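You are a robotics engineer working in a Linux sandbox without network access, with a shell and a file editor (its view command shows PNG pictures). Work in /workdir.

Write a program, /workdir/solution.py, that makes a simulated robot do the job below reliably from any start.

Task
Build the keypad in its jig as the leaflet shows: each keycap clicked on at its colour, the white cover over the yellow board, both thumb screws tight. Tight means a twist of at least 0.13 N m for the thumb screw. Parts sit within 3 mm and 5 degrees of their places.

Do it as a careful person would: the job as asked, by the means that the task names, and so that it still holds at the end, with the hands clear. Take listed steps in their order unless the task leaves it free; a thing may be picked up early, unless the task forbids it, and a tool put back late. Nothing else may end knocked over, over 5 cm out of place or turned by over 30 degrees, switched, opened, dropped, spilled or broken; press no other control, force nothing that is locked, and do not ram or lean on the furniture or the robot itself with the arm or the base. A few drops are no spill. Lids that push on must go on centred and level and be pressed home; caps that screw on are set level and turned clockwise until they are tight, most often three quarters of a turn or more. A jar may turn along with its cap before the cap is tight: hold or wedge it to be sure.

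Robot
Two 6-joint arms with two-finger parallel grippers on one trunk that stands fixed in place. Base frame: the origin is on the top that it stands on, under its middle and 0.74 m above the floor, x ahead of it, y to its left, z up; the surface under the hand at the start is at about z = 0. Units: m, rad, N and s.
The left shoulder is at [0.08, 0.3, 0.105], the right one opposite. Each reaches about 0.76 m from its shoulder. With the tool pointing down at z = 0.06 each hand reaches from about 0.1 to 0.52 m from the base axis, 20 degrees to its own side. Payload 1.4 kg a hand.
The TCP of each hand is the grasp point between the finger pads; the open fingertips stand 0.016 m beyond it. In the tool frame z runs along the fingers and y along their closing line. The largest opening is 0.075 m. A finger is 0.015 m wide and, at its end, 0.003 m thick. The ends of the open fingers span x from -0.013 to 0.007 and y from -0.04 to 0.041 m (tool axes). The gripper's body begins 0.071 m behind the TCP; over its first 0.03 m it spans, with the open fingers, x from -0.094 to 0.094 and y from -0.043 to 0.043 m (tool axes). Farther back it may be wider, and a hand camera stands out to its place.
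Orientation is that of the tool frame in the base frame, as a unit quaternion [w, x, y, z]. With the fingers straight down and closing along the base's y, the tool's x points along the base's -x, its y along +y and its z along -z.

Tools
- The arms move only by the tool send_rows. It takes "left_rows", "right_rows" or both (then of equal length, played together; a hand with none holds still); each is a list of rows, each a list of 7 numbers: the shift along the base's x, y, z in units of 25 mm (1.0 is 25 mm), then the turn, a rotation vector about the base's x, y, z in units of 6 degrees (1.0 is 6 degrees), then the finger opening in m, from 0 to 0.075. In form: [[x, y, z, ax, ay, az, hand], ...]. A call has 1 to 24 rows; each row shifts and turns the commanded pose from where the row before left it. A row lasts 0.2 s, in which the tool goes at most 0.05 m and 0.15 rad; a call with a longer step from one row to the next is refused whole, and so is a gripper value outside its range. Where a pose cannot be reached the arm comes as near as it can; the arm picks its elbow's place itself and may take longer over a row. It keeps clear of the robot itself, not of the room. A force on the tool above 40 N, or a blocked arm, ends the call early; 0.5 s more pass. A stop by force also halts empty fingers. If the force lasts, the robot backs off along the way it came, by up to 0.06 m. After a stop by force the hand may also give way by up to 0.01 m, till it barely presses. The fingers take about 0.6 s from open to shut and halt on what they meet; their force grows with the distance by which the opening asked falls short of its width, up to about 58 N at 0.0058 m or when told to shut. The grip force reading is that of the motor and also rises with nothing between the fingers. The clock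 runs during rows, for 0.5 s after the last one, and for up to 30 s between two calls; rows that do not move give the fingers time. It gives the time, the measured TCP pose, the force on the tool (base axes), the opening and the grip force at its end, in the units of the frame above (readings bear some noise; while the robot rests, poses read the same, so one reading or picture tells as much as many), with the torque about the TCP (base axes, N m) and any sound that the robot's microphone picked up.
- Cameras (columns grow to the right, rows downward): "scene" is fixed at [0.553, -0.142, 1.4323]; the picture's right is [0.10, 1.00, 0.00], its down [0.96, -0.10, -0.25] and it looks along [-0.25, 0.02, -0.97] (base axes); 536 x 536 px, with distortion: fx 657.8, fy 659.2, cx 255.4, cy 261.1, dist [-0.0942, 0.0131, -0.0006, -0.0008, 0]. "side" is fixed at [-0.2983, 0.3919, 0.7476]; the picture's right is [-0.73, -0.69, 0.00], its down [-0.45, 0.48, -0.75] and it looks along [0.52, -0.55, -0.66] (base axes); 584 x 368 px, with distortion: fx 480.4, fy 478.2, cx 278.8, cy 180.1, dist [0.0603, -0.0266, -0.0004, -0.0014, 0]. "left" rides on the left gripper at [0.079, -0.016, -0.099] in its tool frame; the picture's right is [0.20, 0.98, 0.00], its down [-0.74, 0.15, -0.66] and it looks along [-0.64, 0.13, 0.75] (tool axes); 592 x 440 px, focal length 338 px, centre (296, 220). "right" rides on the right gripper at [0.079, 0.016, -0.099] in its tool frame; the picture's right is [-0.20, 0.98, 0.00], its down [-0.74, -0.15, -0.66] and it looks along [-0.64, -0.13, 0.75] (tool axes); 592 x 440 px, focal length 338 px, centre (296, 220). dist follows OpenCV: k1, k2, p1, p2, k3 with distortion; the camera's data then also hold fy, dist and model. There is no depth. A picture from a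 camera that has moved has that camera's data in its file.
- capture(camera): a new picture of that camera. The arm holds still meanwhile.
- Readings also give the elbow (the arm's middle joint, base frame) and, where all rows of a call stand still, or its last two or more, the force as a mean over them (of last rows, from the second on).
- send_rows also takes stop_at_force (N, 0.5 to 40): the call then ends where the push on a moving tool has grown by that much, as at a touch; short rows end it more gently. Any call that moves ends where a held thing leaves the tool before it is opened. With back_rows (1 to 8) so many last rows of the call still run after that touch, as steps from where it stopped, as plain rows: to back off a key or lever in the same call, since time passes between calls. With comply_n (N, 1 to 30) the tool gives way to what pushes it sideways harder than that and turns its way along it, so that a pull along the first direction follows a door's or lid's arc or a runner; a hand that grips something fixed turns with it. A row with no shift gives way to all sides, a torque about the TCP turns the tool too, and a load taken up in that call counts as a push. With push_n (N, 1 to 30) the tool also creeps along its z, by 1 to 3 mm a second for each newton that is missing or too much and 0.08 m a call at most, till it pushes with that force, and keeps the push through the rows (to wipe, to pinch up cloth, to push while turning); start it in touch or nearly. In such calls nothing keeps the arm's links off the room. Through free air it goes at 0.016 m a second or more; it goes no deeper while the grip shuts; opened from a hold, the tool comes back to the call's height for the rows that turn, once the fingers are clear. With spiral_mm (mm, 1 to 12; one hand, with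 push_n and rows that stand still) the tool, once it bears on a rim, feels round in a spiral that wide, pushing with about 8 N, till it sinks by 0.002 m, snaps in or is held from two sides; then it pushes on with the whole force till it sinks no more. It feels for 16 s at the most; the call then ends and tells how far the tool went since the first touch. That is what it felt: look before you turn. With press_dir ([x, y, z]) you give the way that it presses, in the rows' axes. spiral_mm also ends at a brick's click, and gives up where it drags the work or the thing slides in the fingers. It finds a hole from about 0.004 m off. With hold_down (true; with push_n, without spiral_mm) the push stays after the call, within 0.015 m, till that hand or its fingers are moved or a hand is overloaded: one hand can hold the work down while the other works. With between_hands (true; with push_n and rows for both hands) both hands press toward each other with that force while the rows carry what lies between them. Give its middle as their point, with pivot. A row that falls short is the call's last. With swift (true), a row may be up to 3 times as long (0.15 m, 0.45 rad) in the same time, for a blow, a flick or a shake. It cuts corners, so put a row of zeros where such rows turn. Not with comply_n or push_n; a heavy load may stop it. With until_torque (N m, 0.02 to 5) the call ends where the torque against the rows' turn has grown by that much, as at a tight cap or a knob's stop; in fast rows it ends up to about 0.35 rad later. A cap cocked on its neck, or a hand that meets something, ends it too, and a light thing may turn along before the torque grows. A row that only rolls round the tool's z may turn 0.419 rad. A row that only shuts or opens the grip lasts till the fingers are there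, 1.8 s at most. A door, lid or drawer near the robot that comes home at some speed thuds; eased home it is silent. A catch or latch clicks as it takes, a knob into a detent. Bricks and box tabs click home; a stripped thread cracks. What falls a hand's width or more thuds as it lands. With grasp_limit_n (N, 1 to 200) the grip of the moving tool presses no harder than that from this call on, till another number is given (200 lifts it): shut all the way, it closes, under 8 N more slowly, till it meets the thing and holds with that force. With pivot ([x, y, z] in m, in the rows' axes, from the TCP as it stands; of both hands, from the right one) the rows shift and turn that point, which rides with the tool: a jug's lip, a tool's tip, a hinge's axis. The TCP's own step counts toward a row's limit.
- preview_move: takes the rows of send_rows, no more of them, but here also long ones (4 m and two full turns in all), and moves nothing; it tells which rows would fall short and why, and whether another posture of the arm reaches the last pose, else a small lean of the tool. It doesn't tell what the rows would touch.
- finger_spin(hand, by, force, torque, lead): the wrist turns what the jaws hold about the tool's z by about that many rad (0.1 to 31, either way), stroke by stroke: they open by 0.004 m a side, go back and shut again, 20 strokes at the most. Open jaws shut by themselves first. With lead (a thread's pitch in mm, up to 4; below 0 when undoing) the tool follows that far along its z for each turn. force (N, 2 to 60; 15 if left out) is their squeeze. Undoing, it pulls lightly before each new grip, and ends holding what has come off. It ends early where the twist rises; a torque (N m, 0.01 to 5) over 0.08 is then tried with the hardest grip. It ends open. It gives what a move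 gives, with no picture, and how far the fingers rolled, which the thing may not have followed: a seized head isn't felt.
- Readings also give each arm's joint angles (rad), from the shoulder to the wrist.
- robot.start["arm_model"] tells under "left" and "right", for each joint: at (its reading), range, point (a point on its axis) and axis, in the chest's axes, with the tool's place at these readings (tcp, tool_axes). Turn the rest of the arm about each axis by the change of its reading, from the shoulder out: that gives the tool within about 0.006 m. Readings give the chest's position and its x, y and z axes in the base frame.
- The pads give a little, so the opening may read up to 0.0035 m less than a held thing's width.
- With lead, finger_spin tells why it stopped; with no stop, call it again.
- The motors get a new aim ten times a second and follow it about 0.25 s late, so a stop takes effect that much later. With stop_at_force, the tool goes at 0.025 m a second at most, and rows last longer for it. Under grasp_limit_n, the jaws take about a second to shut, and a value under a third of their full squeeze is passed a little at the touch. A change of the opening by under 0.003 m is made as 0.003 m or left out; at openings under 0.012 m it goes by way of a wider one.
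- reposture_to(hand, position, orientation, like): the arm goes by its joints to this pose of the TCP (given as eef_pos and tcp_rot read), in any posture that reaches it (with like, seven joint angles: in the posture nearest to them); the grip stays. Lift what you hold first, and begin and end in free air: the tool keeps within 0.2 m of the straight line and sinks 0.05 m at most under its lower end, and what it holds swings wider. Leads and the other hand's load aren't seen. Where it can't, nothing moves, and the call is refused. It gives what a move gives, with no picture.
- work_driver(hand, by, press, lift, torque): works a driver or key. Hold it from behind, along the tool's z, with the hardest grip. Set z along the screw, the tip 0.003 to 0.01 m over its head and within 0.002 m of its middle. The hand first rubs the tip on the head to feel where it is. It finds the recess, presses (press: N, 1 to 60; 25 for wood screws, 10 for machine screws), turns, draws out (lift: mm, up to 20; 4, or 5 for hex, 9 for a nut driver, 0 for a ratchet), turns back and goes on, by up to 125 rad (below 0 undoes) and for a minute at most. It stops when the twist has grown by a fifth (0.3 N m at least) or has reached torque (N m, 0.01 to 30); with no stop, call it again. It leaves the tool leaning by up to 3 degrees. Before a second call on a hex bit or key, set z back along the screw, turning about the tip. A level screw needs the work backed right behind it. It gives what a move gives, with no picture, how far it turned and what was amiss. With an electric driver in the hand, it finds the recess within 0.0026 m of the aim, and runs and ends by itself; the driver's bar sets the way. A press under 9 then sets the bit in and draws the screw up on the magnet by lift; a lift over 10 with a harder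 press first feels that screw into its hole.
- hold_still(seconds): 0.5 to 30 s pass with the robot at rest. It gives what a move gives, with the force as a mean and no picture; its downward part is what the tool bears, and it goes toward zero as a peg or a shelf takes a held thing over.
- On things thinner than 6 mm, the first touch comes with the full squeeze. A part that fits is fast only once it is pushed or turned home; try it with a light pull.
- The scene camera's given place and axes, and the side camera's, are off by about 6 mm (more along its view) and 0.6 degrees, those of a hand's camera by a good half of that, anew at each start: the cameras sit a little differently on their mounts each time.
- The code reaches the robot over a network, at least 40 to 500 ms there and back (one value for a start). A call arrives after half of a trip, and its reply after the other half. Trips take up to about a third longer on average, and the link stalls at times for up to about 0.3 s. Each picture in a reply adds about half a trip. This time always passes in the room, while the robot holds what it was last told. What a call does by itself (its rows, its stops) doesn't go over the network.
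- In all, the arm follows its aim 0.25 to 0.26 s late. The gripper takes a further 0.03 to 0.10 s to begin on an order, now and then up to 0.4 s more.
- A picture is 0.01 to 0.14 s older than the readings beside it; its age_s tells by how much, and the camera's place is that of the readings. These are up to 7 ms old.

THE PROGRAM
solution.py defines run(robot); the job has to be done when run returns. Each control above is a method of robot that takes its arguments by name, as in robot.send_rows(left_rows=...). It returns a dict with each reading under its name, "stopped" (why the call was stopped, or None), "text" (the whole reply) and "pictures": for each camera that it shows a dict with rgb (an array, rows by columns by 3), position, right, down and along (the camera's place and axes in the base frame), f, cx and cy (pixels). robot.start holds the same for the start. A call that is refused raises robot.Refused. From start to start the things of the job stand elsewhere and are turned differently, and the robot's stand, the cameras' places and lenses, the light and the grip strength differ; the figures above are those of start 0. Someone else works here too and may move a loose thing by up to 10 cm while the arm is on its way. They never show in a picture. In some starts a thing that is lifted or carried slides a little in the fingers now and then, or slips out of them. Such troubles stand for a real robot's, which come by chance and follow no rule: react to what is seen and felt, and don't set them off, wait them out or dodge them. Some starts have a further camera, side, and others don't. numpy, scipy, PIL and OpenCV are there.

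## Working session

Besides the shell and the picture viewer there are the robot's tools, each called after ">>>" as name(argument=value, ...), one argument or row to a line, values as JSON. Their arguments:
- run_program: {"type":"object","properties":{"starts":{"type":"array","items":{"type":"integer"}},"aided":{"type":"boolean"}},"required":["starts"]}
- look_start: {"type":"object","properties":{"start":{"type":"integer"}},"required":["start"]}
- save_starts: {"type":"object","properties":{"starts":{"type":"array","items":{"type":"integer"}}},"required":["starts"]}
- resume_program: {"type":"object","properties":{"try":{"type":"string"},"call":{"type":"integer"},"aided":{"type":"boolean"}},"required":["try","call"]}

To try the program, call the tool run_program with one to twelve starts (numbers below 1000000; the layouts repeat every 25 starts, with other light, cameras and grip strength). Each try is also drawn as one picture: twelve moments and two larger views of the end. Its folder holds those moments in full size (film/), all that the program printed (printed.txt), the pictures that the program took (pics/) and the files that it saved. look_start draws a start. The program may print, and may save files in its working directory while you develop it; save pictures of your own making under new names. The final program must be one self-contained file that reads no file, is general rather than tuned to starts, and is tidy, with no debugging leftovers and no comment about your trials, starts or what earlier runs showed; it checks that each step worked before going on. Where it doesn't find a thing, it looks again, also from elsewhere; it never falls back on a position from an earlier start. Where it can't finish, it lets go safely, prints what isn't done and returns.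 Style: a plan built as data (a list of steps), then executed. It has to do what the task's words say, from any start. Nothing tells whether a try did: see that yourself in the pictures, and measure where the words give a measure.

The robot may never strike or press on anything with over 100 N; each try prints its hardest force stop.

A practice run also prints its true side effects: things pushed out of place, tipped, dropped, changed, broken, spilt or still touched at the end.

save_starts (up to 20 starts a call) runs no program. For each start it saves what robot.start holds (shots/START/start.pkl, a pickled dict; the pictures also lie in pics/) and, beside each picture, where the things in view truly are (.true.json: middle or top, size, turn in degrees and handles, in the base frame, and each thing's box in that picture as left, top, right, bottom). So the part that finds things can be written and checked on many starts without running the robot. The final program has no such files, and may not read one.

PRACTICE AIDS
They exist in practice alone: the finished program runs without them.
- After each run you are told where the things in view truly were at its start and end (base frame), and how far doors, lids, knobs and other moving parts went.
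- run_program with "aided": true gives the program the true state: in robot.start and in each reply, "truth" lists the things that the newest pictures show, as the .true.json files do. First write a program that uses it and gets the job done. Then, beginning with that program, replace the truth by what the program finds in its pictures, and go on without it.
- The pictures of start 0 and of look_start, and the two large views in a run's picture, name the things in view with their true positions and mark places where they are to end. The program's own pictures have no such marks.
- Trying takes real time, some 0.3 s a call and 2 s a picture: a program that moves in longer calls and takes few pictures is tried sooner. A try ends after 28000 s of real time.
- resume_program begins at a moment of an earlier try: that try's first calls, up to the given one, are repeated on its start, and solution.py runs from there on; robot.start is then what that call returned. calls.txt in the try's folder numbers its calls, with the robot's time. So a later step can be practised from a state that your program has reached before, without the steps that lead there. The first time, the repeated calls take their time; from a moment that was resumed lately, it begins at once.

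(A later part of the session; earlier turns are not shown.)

```bash
cd /workdir; cat src/70* src/72*
```

```text
# ---------------------------------------------------------------- what is known of the table

class Thing:
    """A part: at pose T on the table, or at pose grip in the tool frame of its holder.

    A vague one may have toppled. Of a stray one, which has fallen onto other things, only the middle is known."""

    def __init__(self, kind, T, doubt):
        self.kind, self.T, self.doubt = kind, T, doubt
        self.holder, self.grip, self.turned = None, None, 0.0
        self.fitted = self.vague = self.stray = False

    def correct(self, step):
        self.T = nudged(self.T, step)

    @property
    def place(self):
        return self.holder.T @ self.grip if self.holder else self.T

    @property
    def middle(self):
        return apply(self.place, UP * self.kind.waist)


def fit_noise(view, shape, T):
    """The covariance of a fit's errors that more edge points would not average out."""
    pixel = norm(T[:3, 3]) / view.focal[0]
    blur = 0.5 * pixel / shape.span
    return block_diag(np.eye(3) * (0.0001 + 0.3 * pixel) ** 2 + np.outer(T[:3, 3], T[:3, 3]) * blur ** 2,
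                      np.eye(3) * (0.0015 + blur) ** 2)


class World:
    """One Kalman filter over the flaws of the arms and cameras and the poses of the things."""

    def __init__(self, eyes):
        self.cov, self.slots, self.things = np.zeros((0, 0)), {}, []
        for eye in eyes:
            self.enrol(eye)

    def enrol(self, member):
        self.slots[member] = np.arange(len(member.doubt)) + len(self.cov)
        self.cov = block_diag(self.cov, np.diag(member.doubt ** 2))

    def add(self, kind, T, doubt):
        thing = Thing(kind, T, doubt)
        self.enrol(thing)
        self.things.append(thing)
        return thing

    def forget(self, thing):
        self.things.remove(thing)
        del self.slots[thing]
        kept = np.concatenate(list(self.slots.values()))
        self.cov = self.cov[np.ix_(kept, kept)]
        self.slots = {member: np.searchsorted(kept, slots) for member, slots in self.slots.items()}

    def of(self, kind):
        return [thing for thing in self.things if thing.kind is kind]

    def fade(self, slots, share, doubt):
        """Keep only a share of what was learnt about these states, and add doubt."""
        self.cov[slots] *= share
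        self.cov[:, slots] *= share
        self.cov[slots, slots] += doubt ** 2

    def relocate(self, thing, T, doubt):
        thing.T = T
        self.fade(self.slots[thing], 0.0, doubt)

    def loosen(self, thing, doubt):
        self.fade(self.slots[thing], 1.0, doubt)

    def camera(self, view):
        return view.eye.frames(view.joints)[-1] @ view.eye.mount

    def scene(self, view, without=None):
        """The things as shapes in the camera's axes."""
        into = inverse(self.camera(view))
        return [(thing.kind.shape, inverse(view.eye.mount) @ thing.grip if thing.holder is view.eye else into @ thing.place)
                for thing in self.things if thing is not without]

    def wander(self, view):
        arm = view.eye
        if view.joints is not None and view.joints is not arm.last_seen:
            share = np.exp(-0.05 - norm(view.joints - arm.last_seen) / 0.4)
            arm.error[-1] *= share
            self.fade(self.slots[arm][-6:], share, arm.doubt[-6:] * np.sqrt(1 - share ** 2))
            arm.last_seen = view.joints

    def match(self, view, thing, T, cov):
        """Fit the thing near pose T in the camera's axes, where cov tells how far off that may be."""
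        shape, others, scale = thing.kind.shape, self.scene(view, thing), view.focal[0] / max(norm(T[:3, 3]), 0.1)
        sideways = np.eye(3) - np.outer(unit(T[:3, 3]), unit(T[:3, 3]))
        slide = np.sqrt(np.linalg.eigvalsh(sideways @ cov[:3, :3] @ sideways)[-1])
        reach = 2.5 * scale * np.hypot(slide, 0.5 * shape.radius * np.sqrt(np.trace(cov[3:, 3:])))

        def refined(rough):
            found = fit(view, shape, rough, np.linalg.inv(cov), others, (8, 5, 3, 2, 2) if reach > 5 else (5, 3, 2, 2), T)
            step = difference(found.T, T)
            if step @ np.linalg.solve(cov, step) > 36 or found.count < 12:
                found.score = 0.0
            return found

        fits = [refined(T)] if reach < 9 else []
        if not fits or fits[0].sought and fits[0].score < 0.65:
            fits.append(refined(best_shifts(view, shape, T, int(np.clip(reach, 10, 50)), others)[0]))
        best = max(fits, key=lambda found: found.score)
        if best.count and best.score < 0.8 and not thing.kind.round:  # An edge may be mixed up with one beside it.
            fits += [refined(best.T @ flat(*0.003 * way[:2])) for way in SLABS[:8:2]]
        return max(fits, key=lambda found: found.score)

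    def observe(self, view, thing, least=0.5):
        """Correct all beliefs by where the view shows the thing, if it does; gives the fit."""
        self.wander(view)
        camera = self.camera(view)
        T, H = inverse(camera) @ thing.T, np.zeros((6, len(self.cov)))
        H[:, self.slots[thing]] = np.eye(6)
        H[:, self.slots[view.eye]] = -np.hstack([lever(thing.T[:3, 3] - F[:3, 3]) @ both(F[:3, :3])
                                                 for F in view.eye.frames(view.joints)])
        H = both(camera[:3, :3].T) @ H
        link = self.cov @ H.T
        cov = H @ link + fit_noise(view, thing.kind.shape, T)
        found = self.match(view, thing, T, cov)
        if found.score >= least:
            step = link @ np.linalg.solve(cov, difference(found.T, T))
            for member, slots in self.slots.items():
                member.correct(step[slots])
            self.cov -= link @ found.information @ np.linalg.solve(np.eye(6) + cov @ found.information, link.T)
            self.cov = (self.cov + self.cov.T) / 2
        return found

    def observe_held(self, view, thing, slip, least=0.5):
        """Correct the grip by where the view shows the held thing; slip is its doubt along, across and up the pads."""
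        into, up = inverse(view.eye.mount), unit(thing.grip[:3, 2] * (1, 0, 1))
        pads = into[:3, :3] @ np.array([np.cross((0, 1, 0), up), (0, 1, 0), up]).T
        axes = lever(into[:3, :3] @ (thing.grip[:3, 3] - (0, 0, 0.012))) @ both(pads) * slip
        T = into @ thing.grip
        cov = axes @ axes.T + fit_noise(view, thing.kind.shape, T)
        found = self.match(view, thing, T, cov)
        if found.score >= least:
            thing.grip = view.eye.mount @ nudged(T, axes @ axes.T @ np.linalg.solve(cov, difference(found.T, T)))
        return found

# ---------------------------------------------------------------- finding things on the table

CELL = 0.003
CELLS = np.stack(np.meshgrid(np.arange(-0.48, 0.75, CELL), np.arange(-0.81, 0.81, CELL), indexing="ij"), -1)
WOOD = tone(np.array(COLOURS["wood"]))


def closeness(hues, hue, width):
    return np.exp(-0.5 * (norm(hues - hue, axis=-1) / width) ** 2)


def table_hue(world, views):
    """The commonest warm hue that one camera shows just in front of the robot."""
    points, hues = np.mgrid[0.08:0.4:0.01, -0.4:0.4:0.01, 0:1].reshape(3, -1).T, []
    for view in views:
        pixels = view.pixels(apply(inverse(world.camera(view)), points))
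        hues.append(tone(view.sample(pixels))[view.shows(pixels), 1:])
    hues, hue = np.vstack(hues), WOOD[1:]
    for width in (0.12, 0.08, 0.06, 0.04, 0.03, 0.02, 0.02):
        hue = np.average(hues, 0, closeness(hues, hue, width) + 1e-12)
    return hue


def contrast(view):
    """The picture's tones, less those of the bare table nearby."""
    tones = view.tones()
    few, near = tones[::4, ::4], np.r_[0, view.eye.hue]
    for _ in range(3):
        bare = (closeness(few[..., 1:], near[..., 1:], 0.03) * view.free[::4, ::4] + 1e-9)[..., None]
        usual = np.r_[(few[..., :1] * bare).sum() / bare.sum(), view.eye.hue]
        near = (cv2.GaussianBlur(few * bare, (0, 0), 9) + 0.02 * usual) / (cv2.GaussianBlur(bare, (0, 0), 9)[..., None] + 0.02)
    return np.float32(tones - cv2.resize(near, tones.shape[1::-1]))


def slide(image, kernel):
    return cv2.filter2D(image, -1, kernel, borderType=cv2.BORDER_CONSTANT)


def detail(image):
    return image - cv2.GaussianBlur(image, (0, 0), 2.0, borderType=cv2.BORDER_CONSTANT)


def spun(image, degrees):
    return cv2.warpAffine(image, cv2.getRotationMatrix2D(((len(image) - 1) / 2,) * 2, degrees, 1), image.shape[:2])


def peaks(scores, cells, most, apart):
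    """The best places in score maps, given as (degrees, map), as (score, pose)."""
    best, angle = np.zeros(cells.shape[:2], np.float32), np.zeros(cells.shape[:2])
    for degrees, score in scores:
        angle[score > best] = np.radians(degrees)
        best = np.maximum(best, score)
    for _ in range(most):
        cell = np.unravel_index(best.argmax(), best.shape)
        yield float(best[cell]), flat(*cells[cell], angle[cell])
        best[norm(cells - cells[cell], axis=-1) < apart] = 0


def template(shape, palette, step, rim):
    """The contrast that the shape shows from above, and the cells that it and a rim of table cover."""
    size = step * int((shape.span + rim) / CELL / step + 1)
    steps = np.arange(-size, size + 1) * CELL
    points = np.stack(np.meshgrid(steps, steps, [0.0], indexing="ij"), -1).reshape(-1, 3)
    material = shape.cast(100 * UP, unit(points - 100 * UP))[1].reshape(len(steps), -1)
    tones = np.float32((tone(palette[material]) - WOOD) * (material >= 0)[..., None])
    around = np.float32(cv2.distanceTransform(np.uint8(material < 0), cv2.DIST_L2, 3) * CELL <= rim)
    return cv2.GaussianBlur(tones, (0, 0), 0.7 * step)[::step, ::step].copy(), around[::step, ::step].copy()


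class Overhead:
    """What some views show on a level plane, cell by cell, and where any of them sees the bare table."""

    def __init__(self, world, views, level, allowed=True):
        points = np.dstack([CELLS, np.full(CELLS.shape[:2], level)]).astype(np.float32)
        total, self.bare = np.zeros(CELLS.shape[:2] + (7,), np.float32), np.zeros(CELLS.shape[:2], np.float32)
        for view in views:
            camera = world.camera(view)
            seen = apply(inverse(camera).astype(np.float32), points)
            pixels, far = view.pixels(seen).astype(np.float32), norm(seen, axis=-1)
            shown = view.shows(pixels) & (seen[..., 2] > 0) & (camera[2, 3] > 0.3 * far)
            for leaflet in world.of(LEAFLET):
                into = inverse(leaflet.T) @ camera
                shown[shown] = LEAFLET.shape.cast(into[:3, 3], unit(seen[shown]) @ into[:3, :3].T)[1] < 0
            values, far = cv2.remap(contrast(view), pixels, None, cv2.INTER_LINEAR)[shown], far[shown, None]
            total[shown] += np.c_[values, values ** 2, far ** 0] * (view.focal[0] / 1000) ** 2 * camera[2, 3] ** 3 / far ** 5
            self.bare[shown] = np.maximum(self.bare[shown], closeness(values[:, 1:], 0, 0.035))
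        self.allowed = allowed & np.ones(self.bare.shape, bool)
        self.layers = total / (total[..., 6:] + 0.02) * self.allowed[..., None]
        for x, y, length, width in FEET:
            self.layers[(abs(CELLS - (x, y)) < (length / 2, width / 2)).all(-1)] = 0

    def table(self):
        """The corners of the table top, as far as it is seen."""
        solid = cv2.morphologyEx(np.uint8(self.bare > 0.5), cv2.MORPH_OPEN, np.ones((7, 7)))
        _, patches = cv2.connectedComponents(cv2.dilate(solid, np.ones((11, 11))))
        cells = CELLS[(patches == np.bincount(patches[solid > 0]).argmax()) & (solid > 0)]
        return cells[ConvexHull(cells).vertices]

    def leaflet(self, jig):
        """Where, near the jig, the leaflet's front foot best follows an edge of the bare table, as (score, pose)."""
        x, y = np.meshgrid(*[np.arange(-42, 43) * 2 * CELL] * 2, indexing="ij")
        inside, front = (abs(x) < 0.21) & (abs(y) < 0.0965), (abs(x) < 0.228) & (abs(y + 0.085) < 0.03)
        kernel = np.float32(sum(weight * part / part.sum() for weight, part in
                                ((1, front & ~inside), (-0.7, front & inside), (-0.5, inside))))
        beside = abs((CELLS - jig.T[:2, 3]) @ jig.T[:2, :2])
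        bare, near = cv2.pyrDown(np.maximum(self.bare, (beside < (0.155, 0.055)).all(-1))), norm(beside[::2, ::2], axis=-1) < 0.36
        scores = ((degrees, slide(bare, spun(kernel, degrees)) * near) for degrees in range(0, 360, 2))
        return next(peaks(scores, CELLS[::2, ::2], 1, 0.0))

    def places(self, kind):
        """Where it looks most like this kind of thing, as (likeness, pose)."""
        layers, step = (self.layers, 1) if kind.round else (cv2.pyrDown(self.layers), 2)
        looks = [template(kind.shape, palette, step, 0.006 if kind.round else 0.012) for palette in kind.shape.palettes]
        if kind is BOARD:  # Glare comes and goes on it; its fine pattern stays.
            pattern, looks = detail(layers[..., :3]), [(detail(tones), around) for tones, around in looks]
            layers = np.dstack([pattern, pattern ** 2, layers[..., 6]])
        care = np.float32([0.1 if len(looks) > 1 else 1, 1, 1])
        allowed = self.allowed & (cv2.blur(self.bare, (19, 19) if kind.round else (61, 61)) > (0.42 if kind.round else 0.15))

        def score(degrees, tones, around):
            expected = spun(tones, degrees)
            power = expected ** 2 @ care
            return degrees, 2 * sum(slide(layers[..., c], expected[..., c] * care[c]) for c in range(3)) / (
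                slide(layers[..., 3:6] @ care, spun(around, degrees)) + slide(layers[..., 6], 0.7 * power)
                + 0.3 * power.sum()) * allowed[::step, ::step]

        scores = (score(degrees, *look) for degrees in range(0, 1 if kind.round else 360, 5) for look in looks)
        return peaks(scores, CELLS[::step, ::step], 8 if kind.round else 6, max(0.02, 0.25 * kind.shape.radius))


def footprints(things, rim=0.0):
    """The cells that these things cover, with a rim."""
    cells = np.zeros(CELLS.shape[:2], np.uint8)
    for thing in things:
        outline = cv2.convexHull(np.int32((apply(thing.T, thing.kind.shape.corners)[:, :2] - CELLS[0, 0])[:, ::-1] / CELL))
        cv2.fillConvexPoly(cells, outline, 1)
        cv2.polylines(cells, [outline], True, 1, 1 + int(2 * rim / CELL))
    return cells > 0


def surface(world, places):
    """The height of the known things' tops at these places."""
    eye, heights = 100 * UP, np.zeros(len(places))
    rays = unit(np.c_[places, heights] - eye)
    for shape, into in ((thing.kind.shape, inverse(thing.T)) for thing in world.things if not thing.holder):
        heights = np.maximum(heights, 100 + rays[:, 2] * shape.cast(apply(into, eye), rays @ into[:3, :3].T)[0])
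    return heights


def resting(world, kind, T):
    """The pose in which a long thing comes to rest on what lies under it at the level pose T."""
    half = kind.shape.corners.max(0)
    grid = np.mgrid[-half[0]:half[0]:81j, -half[1]:half[1]:19j, 0:1].reshape(3, -1).T
    grid[:, 2] = surface(world, apply(T, grid)[:, :2])
    *normal, offset = max((plane for plane in ConvexHull(np.vstack([grid, -UP])).equations if plane[2] > 0.1),
                          key=lambda plane: plane[3] / plane[2])
    return T @ pose(-UP * offset / normal[2], turn(np.cross(UP, normal)))


def strays(world, views, kind, allowed):
    return []


def best_views(world, views, thing):
    """The views that show some of the thing, those that show it whole and large first."""
    def merit(view):
        points = apply(inverse(world.camera(view)) @ thing.T, thing.kind.shape.points[::5])
        share = (view.shows(view.pixels(points)) & (points[:, 2] > 0)).mean()
        return share ** 2 * np.sqrt(view.focal[0] / norm(points.mean(0))) * (share > 0.1)

    merits = {view: merit(view) for view in views}
    return sorted((view for view in views if merits[view] > 0), key=merits.get, reverse=True)


def evidence(world, views, thing):
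    """How well the best views bear out that the thing is where it is believed to be; small things need a hand's camera."""
    views = [view for view in views if view.joints is not None or not thing.kind.round]
    fits = (world.observe(view, thing, least=np.inf) for view in best_views(world, views, thing))
    scores = sorted(islice((found.score for found in fits if found.sought >= 12), 3), reverse=True)[:2]
    return float(np.mean(scores)) * (1.0 if len(scores) > 1 else 0.9) if scores else 0.0


def gland_evidence(world, views, T):
    """How much the spot where a case at T has its cable gland differs from the table on both sides of it."""
    spots = np.array([(x, y + side, 0.008) for side in (0, -0.013, 0.013) for x in (0.126, 0.129, 0.132) for y in (-0.002, 0, 0.002)])
    total, weights = 0.04, 0.5
    for view in views:
        points = apply(inverse(world.camera(view)) @ T, spots)
        pixels = view.pixels(points)
        clear = (view.shows(pixels) & (points[:, 2] > 0) & np.isinf(render(view, world.scene(view), unit(points))[0])).reshape(3, -1)
        tones = tone(view.sample(pixels)).reshape(3, -1, 3)
        gaps = [norm((tones[0, clear[0]] - np.median(tones[n, clear[n]], 0)) * (0.3, 1, 1), axis=1).sum() for n in (1, 2) if clear[n].any()]
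        if gaps:
            sharpness = (view.focal[0] / norm(points[0]) / 1000) ** 2
            total, weights = total + sharpness * min(gaps), weights + sharpness * clear[0].sum()
    return total / weights


def standing(world, kind, T, fallen=False):
    """The poses that a thing found at about the level pose T may have."""
    if not kind.round:
        T = resting(world, kind, T) if fallen else shifted(T, UP * RAISED * (kind is BOARD))
        return [T @ flat(0, 0, yaw) for yaw in ((0, np.pi) if kind in (JIG, BOARD, COVER) else (0,))]
    holes = [block.T @ flat(0.022 * end, 0, 0, 0.004) for block in world.of(BLOCK) * (kind is SCREW) for end in ENDS]
    toppled = [T @ spin @ kind.tipped(np.pi / 2) for spin in SPINS[::2]] + [T @ kind.tipped(np.pi)]
    return ([hole for hole in holes if norm(hole[:2, 3] - T[:2, 3]) < 0.016] or [T]) + toppled * fallen


def identify(world, views, thing):
    """Find from close views how a round thing stands or lies; tells how well they bear that out."""
    trials = []
    for T in standing(world, thing.kind, flat(*thing.middle[:2]), fallen=True):
        for across, turning in ((4, 10), (1.5, 5), (0.5, 2)):
            rough = doubt(across, 0.2, 0.05, 0.01 if abs(T[2, 2]) > 0.9 else turning)
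            world.relocate(thing, T, rough)
            fits = [world.observe(view, thing, least=np.inf) for view in views]
            steps = [difference(world.camera(view) @ found.T, T) for view, found in zip(views, fits)]
            T = nudged(T, np.average(steps, 0, [found.score ** 4 + 1e-9 for found in fits]) * (1, 1, 0, 0, 0, 1))
        trials.append((sum(found.sought * (found.score - 0.7) for found in fits), np.mean([found.score for found in fits]), T, rough))
    _, proof, T, rough = max(trials, key=lambda trial: trial[0])
    world.relocate(thing, T, rough)
    return proof


def occupied(world, kind, T):
    """Whether a known thing is where one of this kind seems to be."""
    def margin(other):
        return 0.004 + 0.002 * kind.round + 0.006 * other.round + 0.012 * (other is LEAFLET)

    return any(within(apply(thing.T, thing.kind.shape.corners)[:, :2], T[:3, 3]) > -margin(thing.kind)
               for thing in world.things if not thing.holder and (kind, thing.kind) not in ((SCREW, BLOCK), (BOARD, REST)))


def search(world, views, wanted, allowed, fallen=False):
    """Add to the world those of the wanted kinds, one for each mention, that the views show in the allowed cells.

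    Things that have fallen may have toppled or lie askew on others. Gives the kinds that are still wanted."""
    wanted, candidates, doubtful = list(wanted), [], []
    levels = {kind: 0.008 if fallen and kind is not COVER else kind.level for kind in wanted}
    free = allowed & ~footprints(thing for thing in world.things if not thing.holder and thing.kind is not REST)
    for level in set(levels.values()):
        overhead = Overhead(world, views, level, free)
        for kind in (kind for kind in levels if levels[kind] == level):
            candidates += [(score, kind, T) for score, T in overhead.places(kind) if score > 0.25 - 0.1 * fallen]
    for kind in (kind for kind in levels if fallen and not kind.round):
        candidates += [(score, kind, T) for score, T in strays(world, views, kind, allowed)]
    candidates += [(0.8, SCREW, block.T @ flat(0.022 * end, 0)) for block in world.of(BLOCK) * (not fallen) for end in ENDS]
    for queue, least in ((candidates, 0.75), (doubtful, 0.55)):
        for score, kind, T in sorted(queue, key=lambda candidate: -candidate[0] - (not candidate[1].round)):
            if kind not in wanted or (kind.round or not fallen) and occupied(world, kind, T):
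                continue
            if kind.round:
                rough = doubt(4, 0.2, 0.05, 0.01 + 8 * fallen)
            else:
                rough = doubt(7, 5, 5, 4) if fallen else doubt(20 if kind is JIG else 7, 0.2, 0.05, 4)
            poses, thing, tried = standing(world, kind, T, fallen), world.add(kind, T, rough), []
            for thing.T in poses:
                tried.append((evidence(world, views, thing), thing.T))
            proof, thing.T = max(tried, key=lambda trial: trial[0])
            if proof < least:
                world.forget(thing)
                doubtful += [(proof, kind, T)] * (queue is candidates and proof >= 0.55)
                continue
            wanted.remove(kind)
            shown = best_views(world, views, thing)
            for view in shown:
                world.observe(view, thing)
            if kind is CASE:
                thing.T = max(thing.T, thing.T @ flat(0, 0, np.pi), key=lambda T: gland_evidence(world, shown, T))
            if fallen and thing.T[2, 3] < 0.002 and tilt(thing.T) < 0.03:
                world.relocate(thing, flat(*thing.T[:2, 3], heading(thing.T)), doubt(1.5, 0.2, 0.05, 0.01 if kind.round else 1))
    return wanted


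def within(corners, points):
    """How far points lie inside the convex outline of these corners."""
    planes = ConvexHull(corners).equations
    return -(points[..., :2] @ planes[:, :2].T + planes[:, 2]).max(-1)
```

```bash
cd /workdir; cat src/74*; cat src/90*
```

```text
# ---------------------------------------------------------------- planning

BULK = {n: Shape([(corners, "finger") for corners in solids], 25.0) for n, solids in LINK_SOLIDS.items()}
MAST = Shape([(corners, "finger") for corners in POLE], 99.0)
TIP, SPARE, WIDE = 0.016, 0.009, 0.016
EXTREMES = np.array([(-0.092, 0, -0.05, 1), (0.105, 0, -0.082, 1), (0, 0, TIP, 1)])  # The heel, the camera and the tips.
DETOUR = 2.5
LEANS = np.radians([0, 10, -10, 20, -20, 28, -28, 36, -36])
SLANTS = {50: 0.0, 57: 0.5, 90: 1.0, 140: 0.5, 147: 0.0}
SPINS = np.array([flat(0, 0, yaw) for yaw in np.radians(np.arange(0, 360, 15))])
SPOTS = np.mgrid[-0.2:0.5:0.03, -0.57:0.6:0.03].reshape(2, -1).T


@lru_cache(None)
def finger_points(millimetres):
    fingers = Shape(finger_solids(millimetres, heel=True), 10.0)
    return np.unique(np.vstack([fingers.corners, fingers.points]), axis=0)


def holds(kind):
    """The ways to hold a thing, as (cost, the tool's pose in the thing's frame); the tool leans about its closing line."""
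    places = [(0, 0)] if kind.round else product((0, np.pi), (0, 0.03, -0.03, 0.055, -0.055))
    for (yaw, along), (choice, height), lean in product(places, enumerate(kind.tips), LEANS):
        tips = flat(along, 0, yaw, height + 0.005 * abs(np.sin(lean)))
        yield ((lean / 0.3) ** 2 + (along / 0.045) ** 2 + 6 * choice,
               tips @ pose(rotation=turn((0, -lean, 0)) @ DOWN) @ pose((0, 0, -TIP)))


def slanted_holds(kind, steepest=180):
    """The ways to hold a round thing that has toppled: the tool is at an angle to its axis."""
    for (slant, cost), side in product(SLANTS.items(), ENDS):
        if slant <= steepest:
            yield cost, pose(UP * kind.waist, turn((0, side * np.radians(slant), 0)) @ DOWN) @ pose((0, 0, 0.0038 - TIP))


def guard_gap(side, frames, opening):
    """How far the hand is from where the robot stops it to keep clear of itself."""
    finger = FINGER_BALLS + (0, opening / 2, 0, 0)
    balls = np.vstack([finger, finger * (1, -1, 1, 1), HAND_BALLS * (1, SIDES[side], 1, 1)])
    points, gaps = apply(frames[6], balls[:, :3]), []
    for n, middle, half, rounding in GUARDED:
        beyond = abs((points if n is None else apply(inverse(frames[n]), points)) / MM - middle) - half
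        gaps.append((norm(beyond.clip(0), axis=1) - rounding) * MM - balls[:, 3])
    return np.min(gaps)


def above(kind, T):
    """The pose from which the tool goes down to pose T on such a thing."""
    return shifted(T, UP * max(0.025 if kind.round else 0.035, 0.048 + TIP - T[2, 3]))


def strain(joints):
    """The cost of being near the joints' limits or far round with the wrist."""
    return np.maximum(0, 1 - slack(joints) / 0.14) ** 2 * 3 + 0.05 * joints[..., 5] ** 2


class Room:
    """What one arm has to keep clear of while the other is parked."""

    def __init__(self, world, arm, other, walls):
        self.arm, self.walls = arm, ConvexHull(walls).equations
        self.things = [(thing, inverse(thing.T)) for thing in world.things if not thing.holder]
        self.robot = [(BULK[n], inverse(T)) for n, T in enumerate(other.frames(other.parked)) if n in BULK]

    def gaps(self, joints, opening, load=np.zeros((0, 3)), without=None):
        """How far the arm, with a load's points in its tool frame, is from itself, the table and each other obstacle."""
        frames = self.arm.frames(joints)
        fingers, body, load = (apply(frames[-1], points) for points in (finger_points(round(opening / MM)), BULK[6].points, load))
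        whole = np.vstack([fingers, body, load] + [apply(frames[n], BULK[n].points) for n in (2, 3, 4)])
        low = whole[whole[:, 2] < 0.1]

        def gap(shape, into, points):
            return shape.distance(apply(into, points)).min(initial=1.0)

        return np.array([
            guard_gap(self.arm.side, link_frames(self.arm.side, joints), opening) - 0.003,
            guard_gap(self.arm.side, frames, opening),
            min(3 * fingers[:, 2].min(), body[:, 2].min() - 0.004, load[:, 2].min(initial=1.0)),
            min(gap(BULK[n], inverse(frames[n]), load) for n in (0, 2)),
            -(whole[:, :2] @ self.walls[:, :2].T + self.walls[:, 2]).max(),
            MAST.distance(whole).min() - 0.005,
            min(gap(shape, into, whole[::2]) for shape, into in self.robot) - 0.03,
            *(gap(LEAFLET.shape, into, whole) - 0.008 if thing.kind is LEAFLET else gap(thing.kind.shape, into, low)
              for thing, into in self.things if thing is not without)])

    def poses(self, kind, T, hold):
        """The tool's poses in this hold on such a thing at T, with a first guess at the cost of each."""
        on_end = abs(T[..., 2, 2]).min() > 0.95
        poses = T[..., None, :, :] @ (SPINS[::1 if on_end else len(SPINS) // 2] if kind.round else SPINS[:1]) @ hold
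        raised = poses + (above(kind, poses.reshape(-1, 4, 4)[0]) - poses.reshape(-1, 4, 4)[0])
        guesses = np.maximum(*(strain(joints_for(self.arm.side, each)) for each in (poses, raised)))
        return poses, np.where((poses[..., 2, :] @ EXTREMES.T).min(-1) > -0.001, guesses, np.inf)

    def cost(self, thing, T, opening):
        """The cost of coming down to pose T on the thing; infinite where that can't be done."""
        poses = np.array([T, above(thing.kind, T)])
        joints = np.vstack([[self.arm.joints_at(each, 2) for each in poses], joints_for(self.arm.side, poses)])
        least_slack, least_gap = (0.02, -0.002) if thing.holder else (0.035, 0.001)  # No grip is quite as planned.
        if slack(joints).min() < least_slack or any(abs(joints[0] - refused).max() < 0.1 for refused in self.arm.refused):
            return np.inf
        gaps = np.minimum(*(self.gaps(each, opening, without=thing) for each in joints[:2]))
        crowding = np.maximum(0, 1 - gaps / 0.012) ** 2
        return strain(joints).max() + 3 * crowding.sum() if gaps.min() > least_gap else np.inf

    def stance(self, thing, T, hold):
        """The best pose of the tool in this hold on the thing at T, as (cost, pose)."""
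        poses, guesses = self.poses(thing.kind, T, hold)
        best = np.inf, None
        for n in np.argsort(guesses):
            if guesses[n] > min(best[0] - 0.1, 5):
                break
            cost = self.cost(thing, poses[n], thing.kind.width + SPARE)
            best = (cost, poses[n]) if cost < best[0] else best
        return best

    def raised(self, joints, height):
        """The joints with the tool lifted to that height, and drawn in as far as that takes."""
        posture = posture_of(self.arm.side, link_frames(self.arm.side, joints)[-1])
        for inward in np.arange(0, 0.15, 0.005):
            lifted = joints_for(self.arm.side, pose_of(self.arm.side, posture + (0, -inward, max(0, height - posture[2]), 0, 0, 0)))
            if self.arm.slack(lifted) > 0.04:
                return lifted
        return joints

    def waypoints(self, start, goal):
        """Joint angles at random, more or less between start and goal, with the hand well up."""
        random = np.random.default_rng(0)
        first, last = (posture_of(self.arm.side, link_frames(self.arm.side, joints)[-1]) for joints in (start, goal))
        for _ in range(250):
            posture = first + (last - first) * random.uniform(-0.1, 1.1, 6) + random.normal(0, (0.15, 0, 0, 0.1, 0.05, 0.4))
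            posture[1:3] = random.uniform((0.15, 0.08), (0.42, 0.16))
            joints = joints_for(self.arm.side, pose_of(self.arm.side, posture))
            if self.arm.slack(joints) > 0.04:
                yield joints

    def route(self, start, goal, opening, load=np.zeros((0, 3)), without=None):
        """The joint angles to pass from start to goal, or None where there is no clear way."""
        ends = np.minimum(*(self.gaps(joints, opening, load, without) for joints in (start, goal)))
        least = np.minimum(0.012, ends - 0.001)

        def clear(*stops):
            counts = [int(distance(a, b) / 0.03) + 1 for a, b in zip(stops, stops[1:])]
            passed = np.vstack([np.linspace(b, a, count, endpoint=False) for a, b, count in zip(stops, stops[1:], counts)])
            return all((self.gaps(joints, opening, load, without) >= least).all()
                       for joints in np.random.default_rng(0).permutation(passed))

        if clear(start, goal):
            return [goal]
        for height in (0.08, 0.1, 0.125, 0.15):
            stops = [start, self.raised(start, height), self.raised(goal, height), goal]
            if clear(*stops):
                return stops[1:]
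        trees = [[[end]] + [[end, up] for up in [self.raised(end, 0.11)] if clear(end, up)] for end in (start, goal)]
        for joints in filter(lambda joints: clear(joints, joints), self.waypoints(start, goal)):
            links = [next((way + [joints] for way in sorted(tree, key=lambda way: distance(way[-1], joints))[:3]
                           if clear(way[-1], joints)), None) for tree in trees]
            if all(links):
                stops = links[0] + links[1][-2::-1]
                for n in range(len(stops) - 2, 0, -1):
                    if clear(stops[n - 1], stops[n + 1]):
                        del stops[n]
                return stops[1:]
            for tree, link in zip(trees, links):
                tree += [link] * bool(link)


def load_points(kind, grip):
    return apply(grip, kind.shape.points[::len(kind.shape.points) // (60 if kind.round else 400)])


@dataclass
class Grasp:
    """One arm's hold on a thing at one place."""
    cost: float
    room: Room
    hold: np.ndarray
    T: np.ndarray


def grasps(ways, thing, T):
    """Those of the ways, given as (cost, room, hold), in which the thing at T can be held; the best first."""
    found = []
    for cost, room, hold in sorted(ways, key=lambda way: way[0]):
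        more, stance = room.stance(thing, T, hold)
        if more < np.inf:
            found.append(Grasp(cost + more, room, hold, stance))
    return sorted(found, key=lambda grasp: grasp.cost)


def ways_of(found):
    return [(grasp.cost, grasp.room, grasp.hold) for grasp in found]


def free_spots(world, thing, table, bare):
    """Level poses where the thing would lie clear of everything, with the cost of what is near."""
    kind = thing.kind
    others = [other for other in world.things if other is not thing and not other.holder]
    free = bare & (within(table, CELLS) > 0.03) & ~footprints(others)
    room = cv2.distanceTransform(np.uint8(free), cv2.DIST_L2, 5) * CELL
    spots = (np.array([flat(x, y) for x, y in SPOTS])[:, None] @ SPINS[:1 if kind.round else None]).reshape(-1, 4, 4)
    length = np.ptp(kind.shape.corners[:, 0]) - kind.width + 0.03 * (not kind.round)
    spines = (spots @ np.array([(along, 0, 0, 1) for along in np.linspace(-0.5, 0.5, 9) * length]).T)[:, :2]
    rows, columns = np.int32((spines - CELLS[0, 0, :, None]) / CELL).transpose(1, 0, 2)
    margin = room[rows.clip(0, room.shape[0] - 1), columns.clip(0, room.shape[1] - 1)].min(1) - kind.width / 2
    from_feet = np.min([norm(spots[:, :2, 3] - (x, y), axis=1) for x, y, _, _ in FEET], 0)
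    costs = 3 * np.maximum(0, 1 - margin / 0.04) ** 2 + 6 * np.maximum(0, 1 - from_feet / 0.22) ** 2
    rests = [rest.T @ flat(0, 0, yaw, RAISED) for rest in world.of(REST) * (kind is BOARD) for yaw in (0, np.pi)]
    return np.array([*rests, *spots[margin > 0.01]]), np.r_[np.zeros(len(rests)), costs[margin > 0.01]]


def relays(thing, takes, gives, spots, costs, tip=0):
    """Ways by a spot where one grasp ends and the next begins, as (cost, take, spot, grasp there).

    A round thing may be let go tipped by so many degrees; it then drops onto its nearest face."""
    def guess(found, places):
        return np.min([grasp.cost + grasp.room.poses(thing.kind, places, grasp.hold)[1].min(-1) for grasp in found], 0)

    takes, gives = ([grasp for n, grasp in enumerate(found) if sum(g.room is grasp.room for g in found[:n]) < 6]
                    for found in (takes, gives))
    ends = spots
    if tip:
        spots, costs = (spots[::3, None] @ SPINS).reshape(-1, 4, 4), costs[::3].repeat(len(SPINS))
        spots, ends = (spots @ thing.kind.tipped(np.radians(angle)) for angle in (tip, 90 * round(tip / 90)))
    guesses, options = costs + guess(takes, spots) + guess(gives, ends), []
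    for n in np.argsort(guesses)[:16]:
        if guesses[n] == np.inf or len(options) >= 3 and guesses[n] > min(option[0] for option in options) - 0.3:
            break
        puts, regrasps = grasps(ways_of(takes), thing, spots[n]), grasps(ways_of(gives), thing, ends[n])
        for put in puts[:2] * bool(regrasps):
            take = next(take for take in takes if take.hold is put.hold and take.room is put.room)
            options.append((DETOUR + costs[n] + put.cost + regrasps[0].cost, take, spots[n], put))
    return options


def plan_move(rooms, thing, goal, spots):
    """The next leg in bringing a thing to its goal, as (grasp that takes it, where it goes, grasp there), or None."""
    kind = thing.kind

    def ways(choice):
        return [(cost, room, hold) for cost, hold in choice for room in rooms]

    def best(options):
        for _, take, place, put in sorted(options, key=lambda option: option[0])[:12]:
            arm = take.room.arm
            start = arm.joints if thing.holder else arm.joints_at(above(kind, take.T))
            if take.room.route(start, arm.joints_at(above(kind, put.T)), kind.width,
                               load_points(kind, inverse(take.hold)), thing):
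                return take, place, put

    def stages(toppled):
        """The tilts at which to set the thing down on the way, and the grasps that may take it on from there."""
        if not toppled or kind is not SCREW:
            yield 22 * toppled, grasps(ways(holds(kind)), thing, goal)
        if toppled:
            slanted = ways(slanted_holds(kind, 60))
            gives = grasps(slanted, thing, goal) if kind is SCREW else [Grasp(*way, None) for way in slanted]
            yield from ((90, gives), (112, gives))

    if thing.holder:
        takes = [Grasp(0.0, next(room for room in rooms if room.arm is thing.holder), inverse(thing.grip), None)]
    else:
        takes = grasps(ways(slanted_holds(kind) if kind.round and not upright(thing.T) else holds(kind)), thing, thing.T)
    if not takes:
        return None
    toppled = takes[0].hold[2, 2] > -0.72
    options = [(put.cost, take, goal, put) for take in takes if not thing.stray and (kind is SCREW or not toppled)
               for put in grasps(ways_of([take]), thing, goal)]
    leg = best(option for option in options if option[0] < DETOUR + (2 if thing.holder else takes[0].cost))
    for tip, gives in () if leg else stages(toppled):
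        options += relays(thing, takes, gives, *spots(), tip) if gives else []
        leg = best(options)
        if leg:
            break
    return leg


def run(robot):
    job = Job(robot)
    for n, (name, skill, arguments) in enumerate(PLAN):
        if not job.carry_out(skill, arguments):
            job.give_up()
            print("Not done:", "; ".join(step[0] for step in PLAN[n:]))
            return
    print("The keypad is built.")
```

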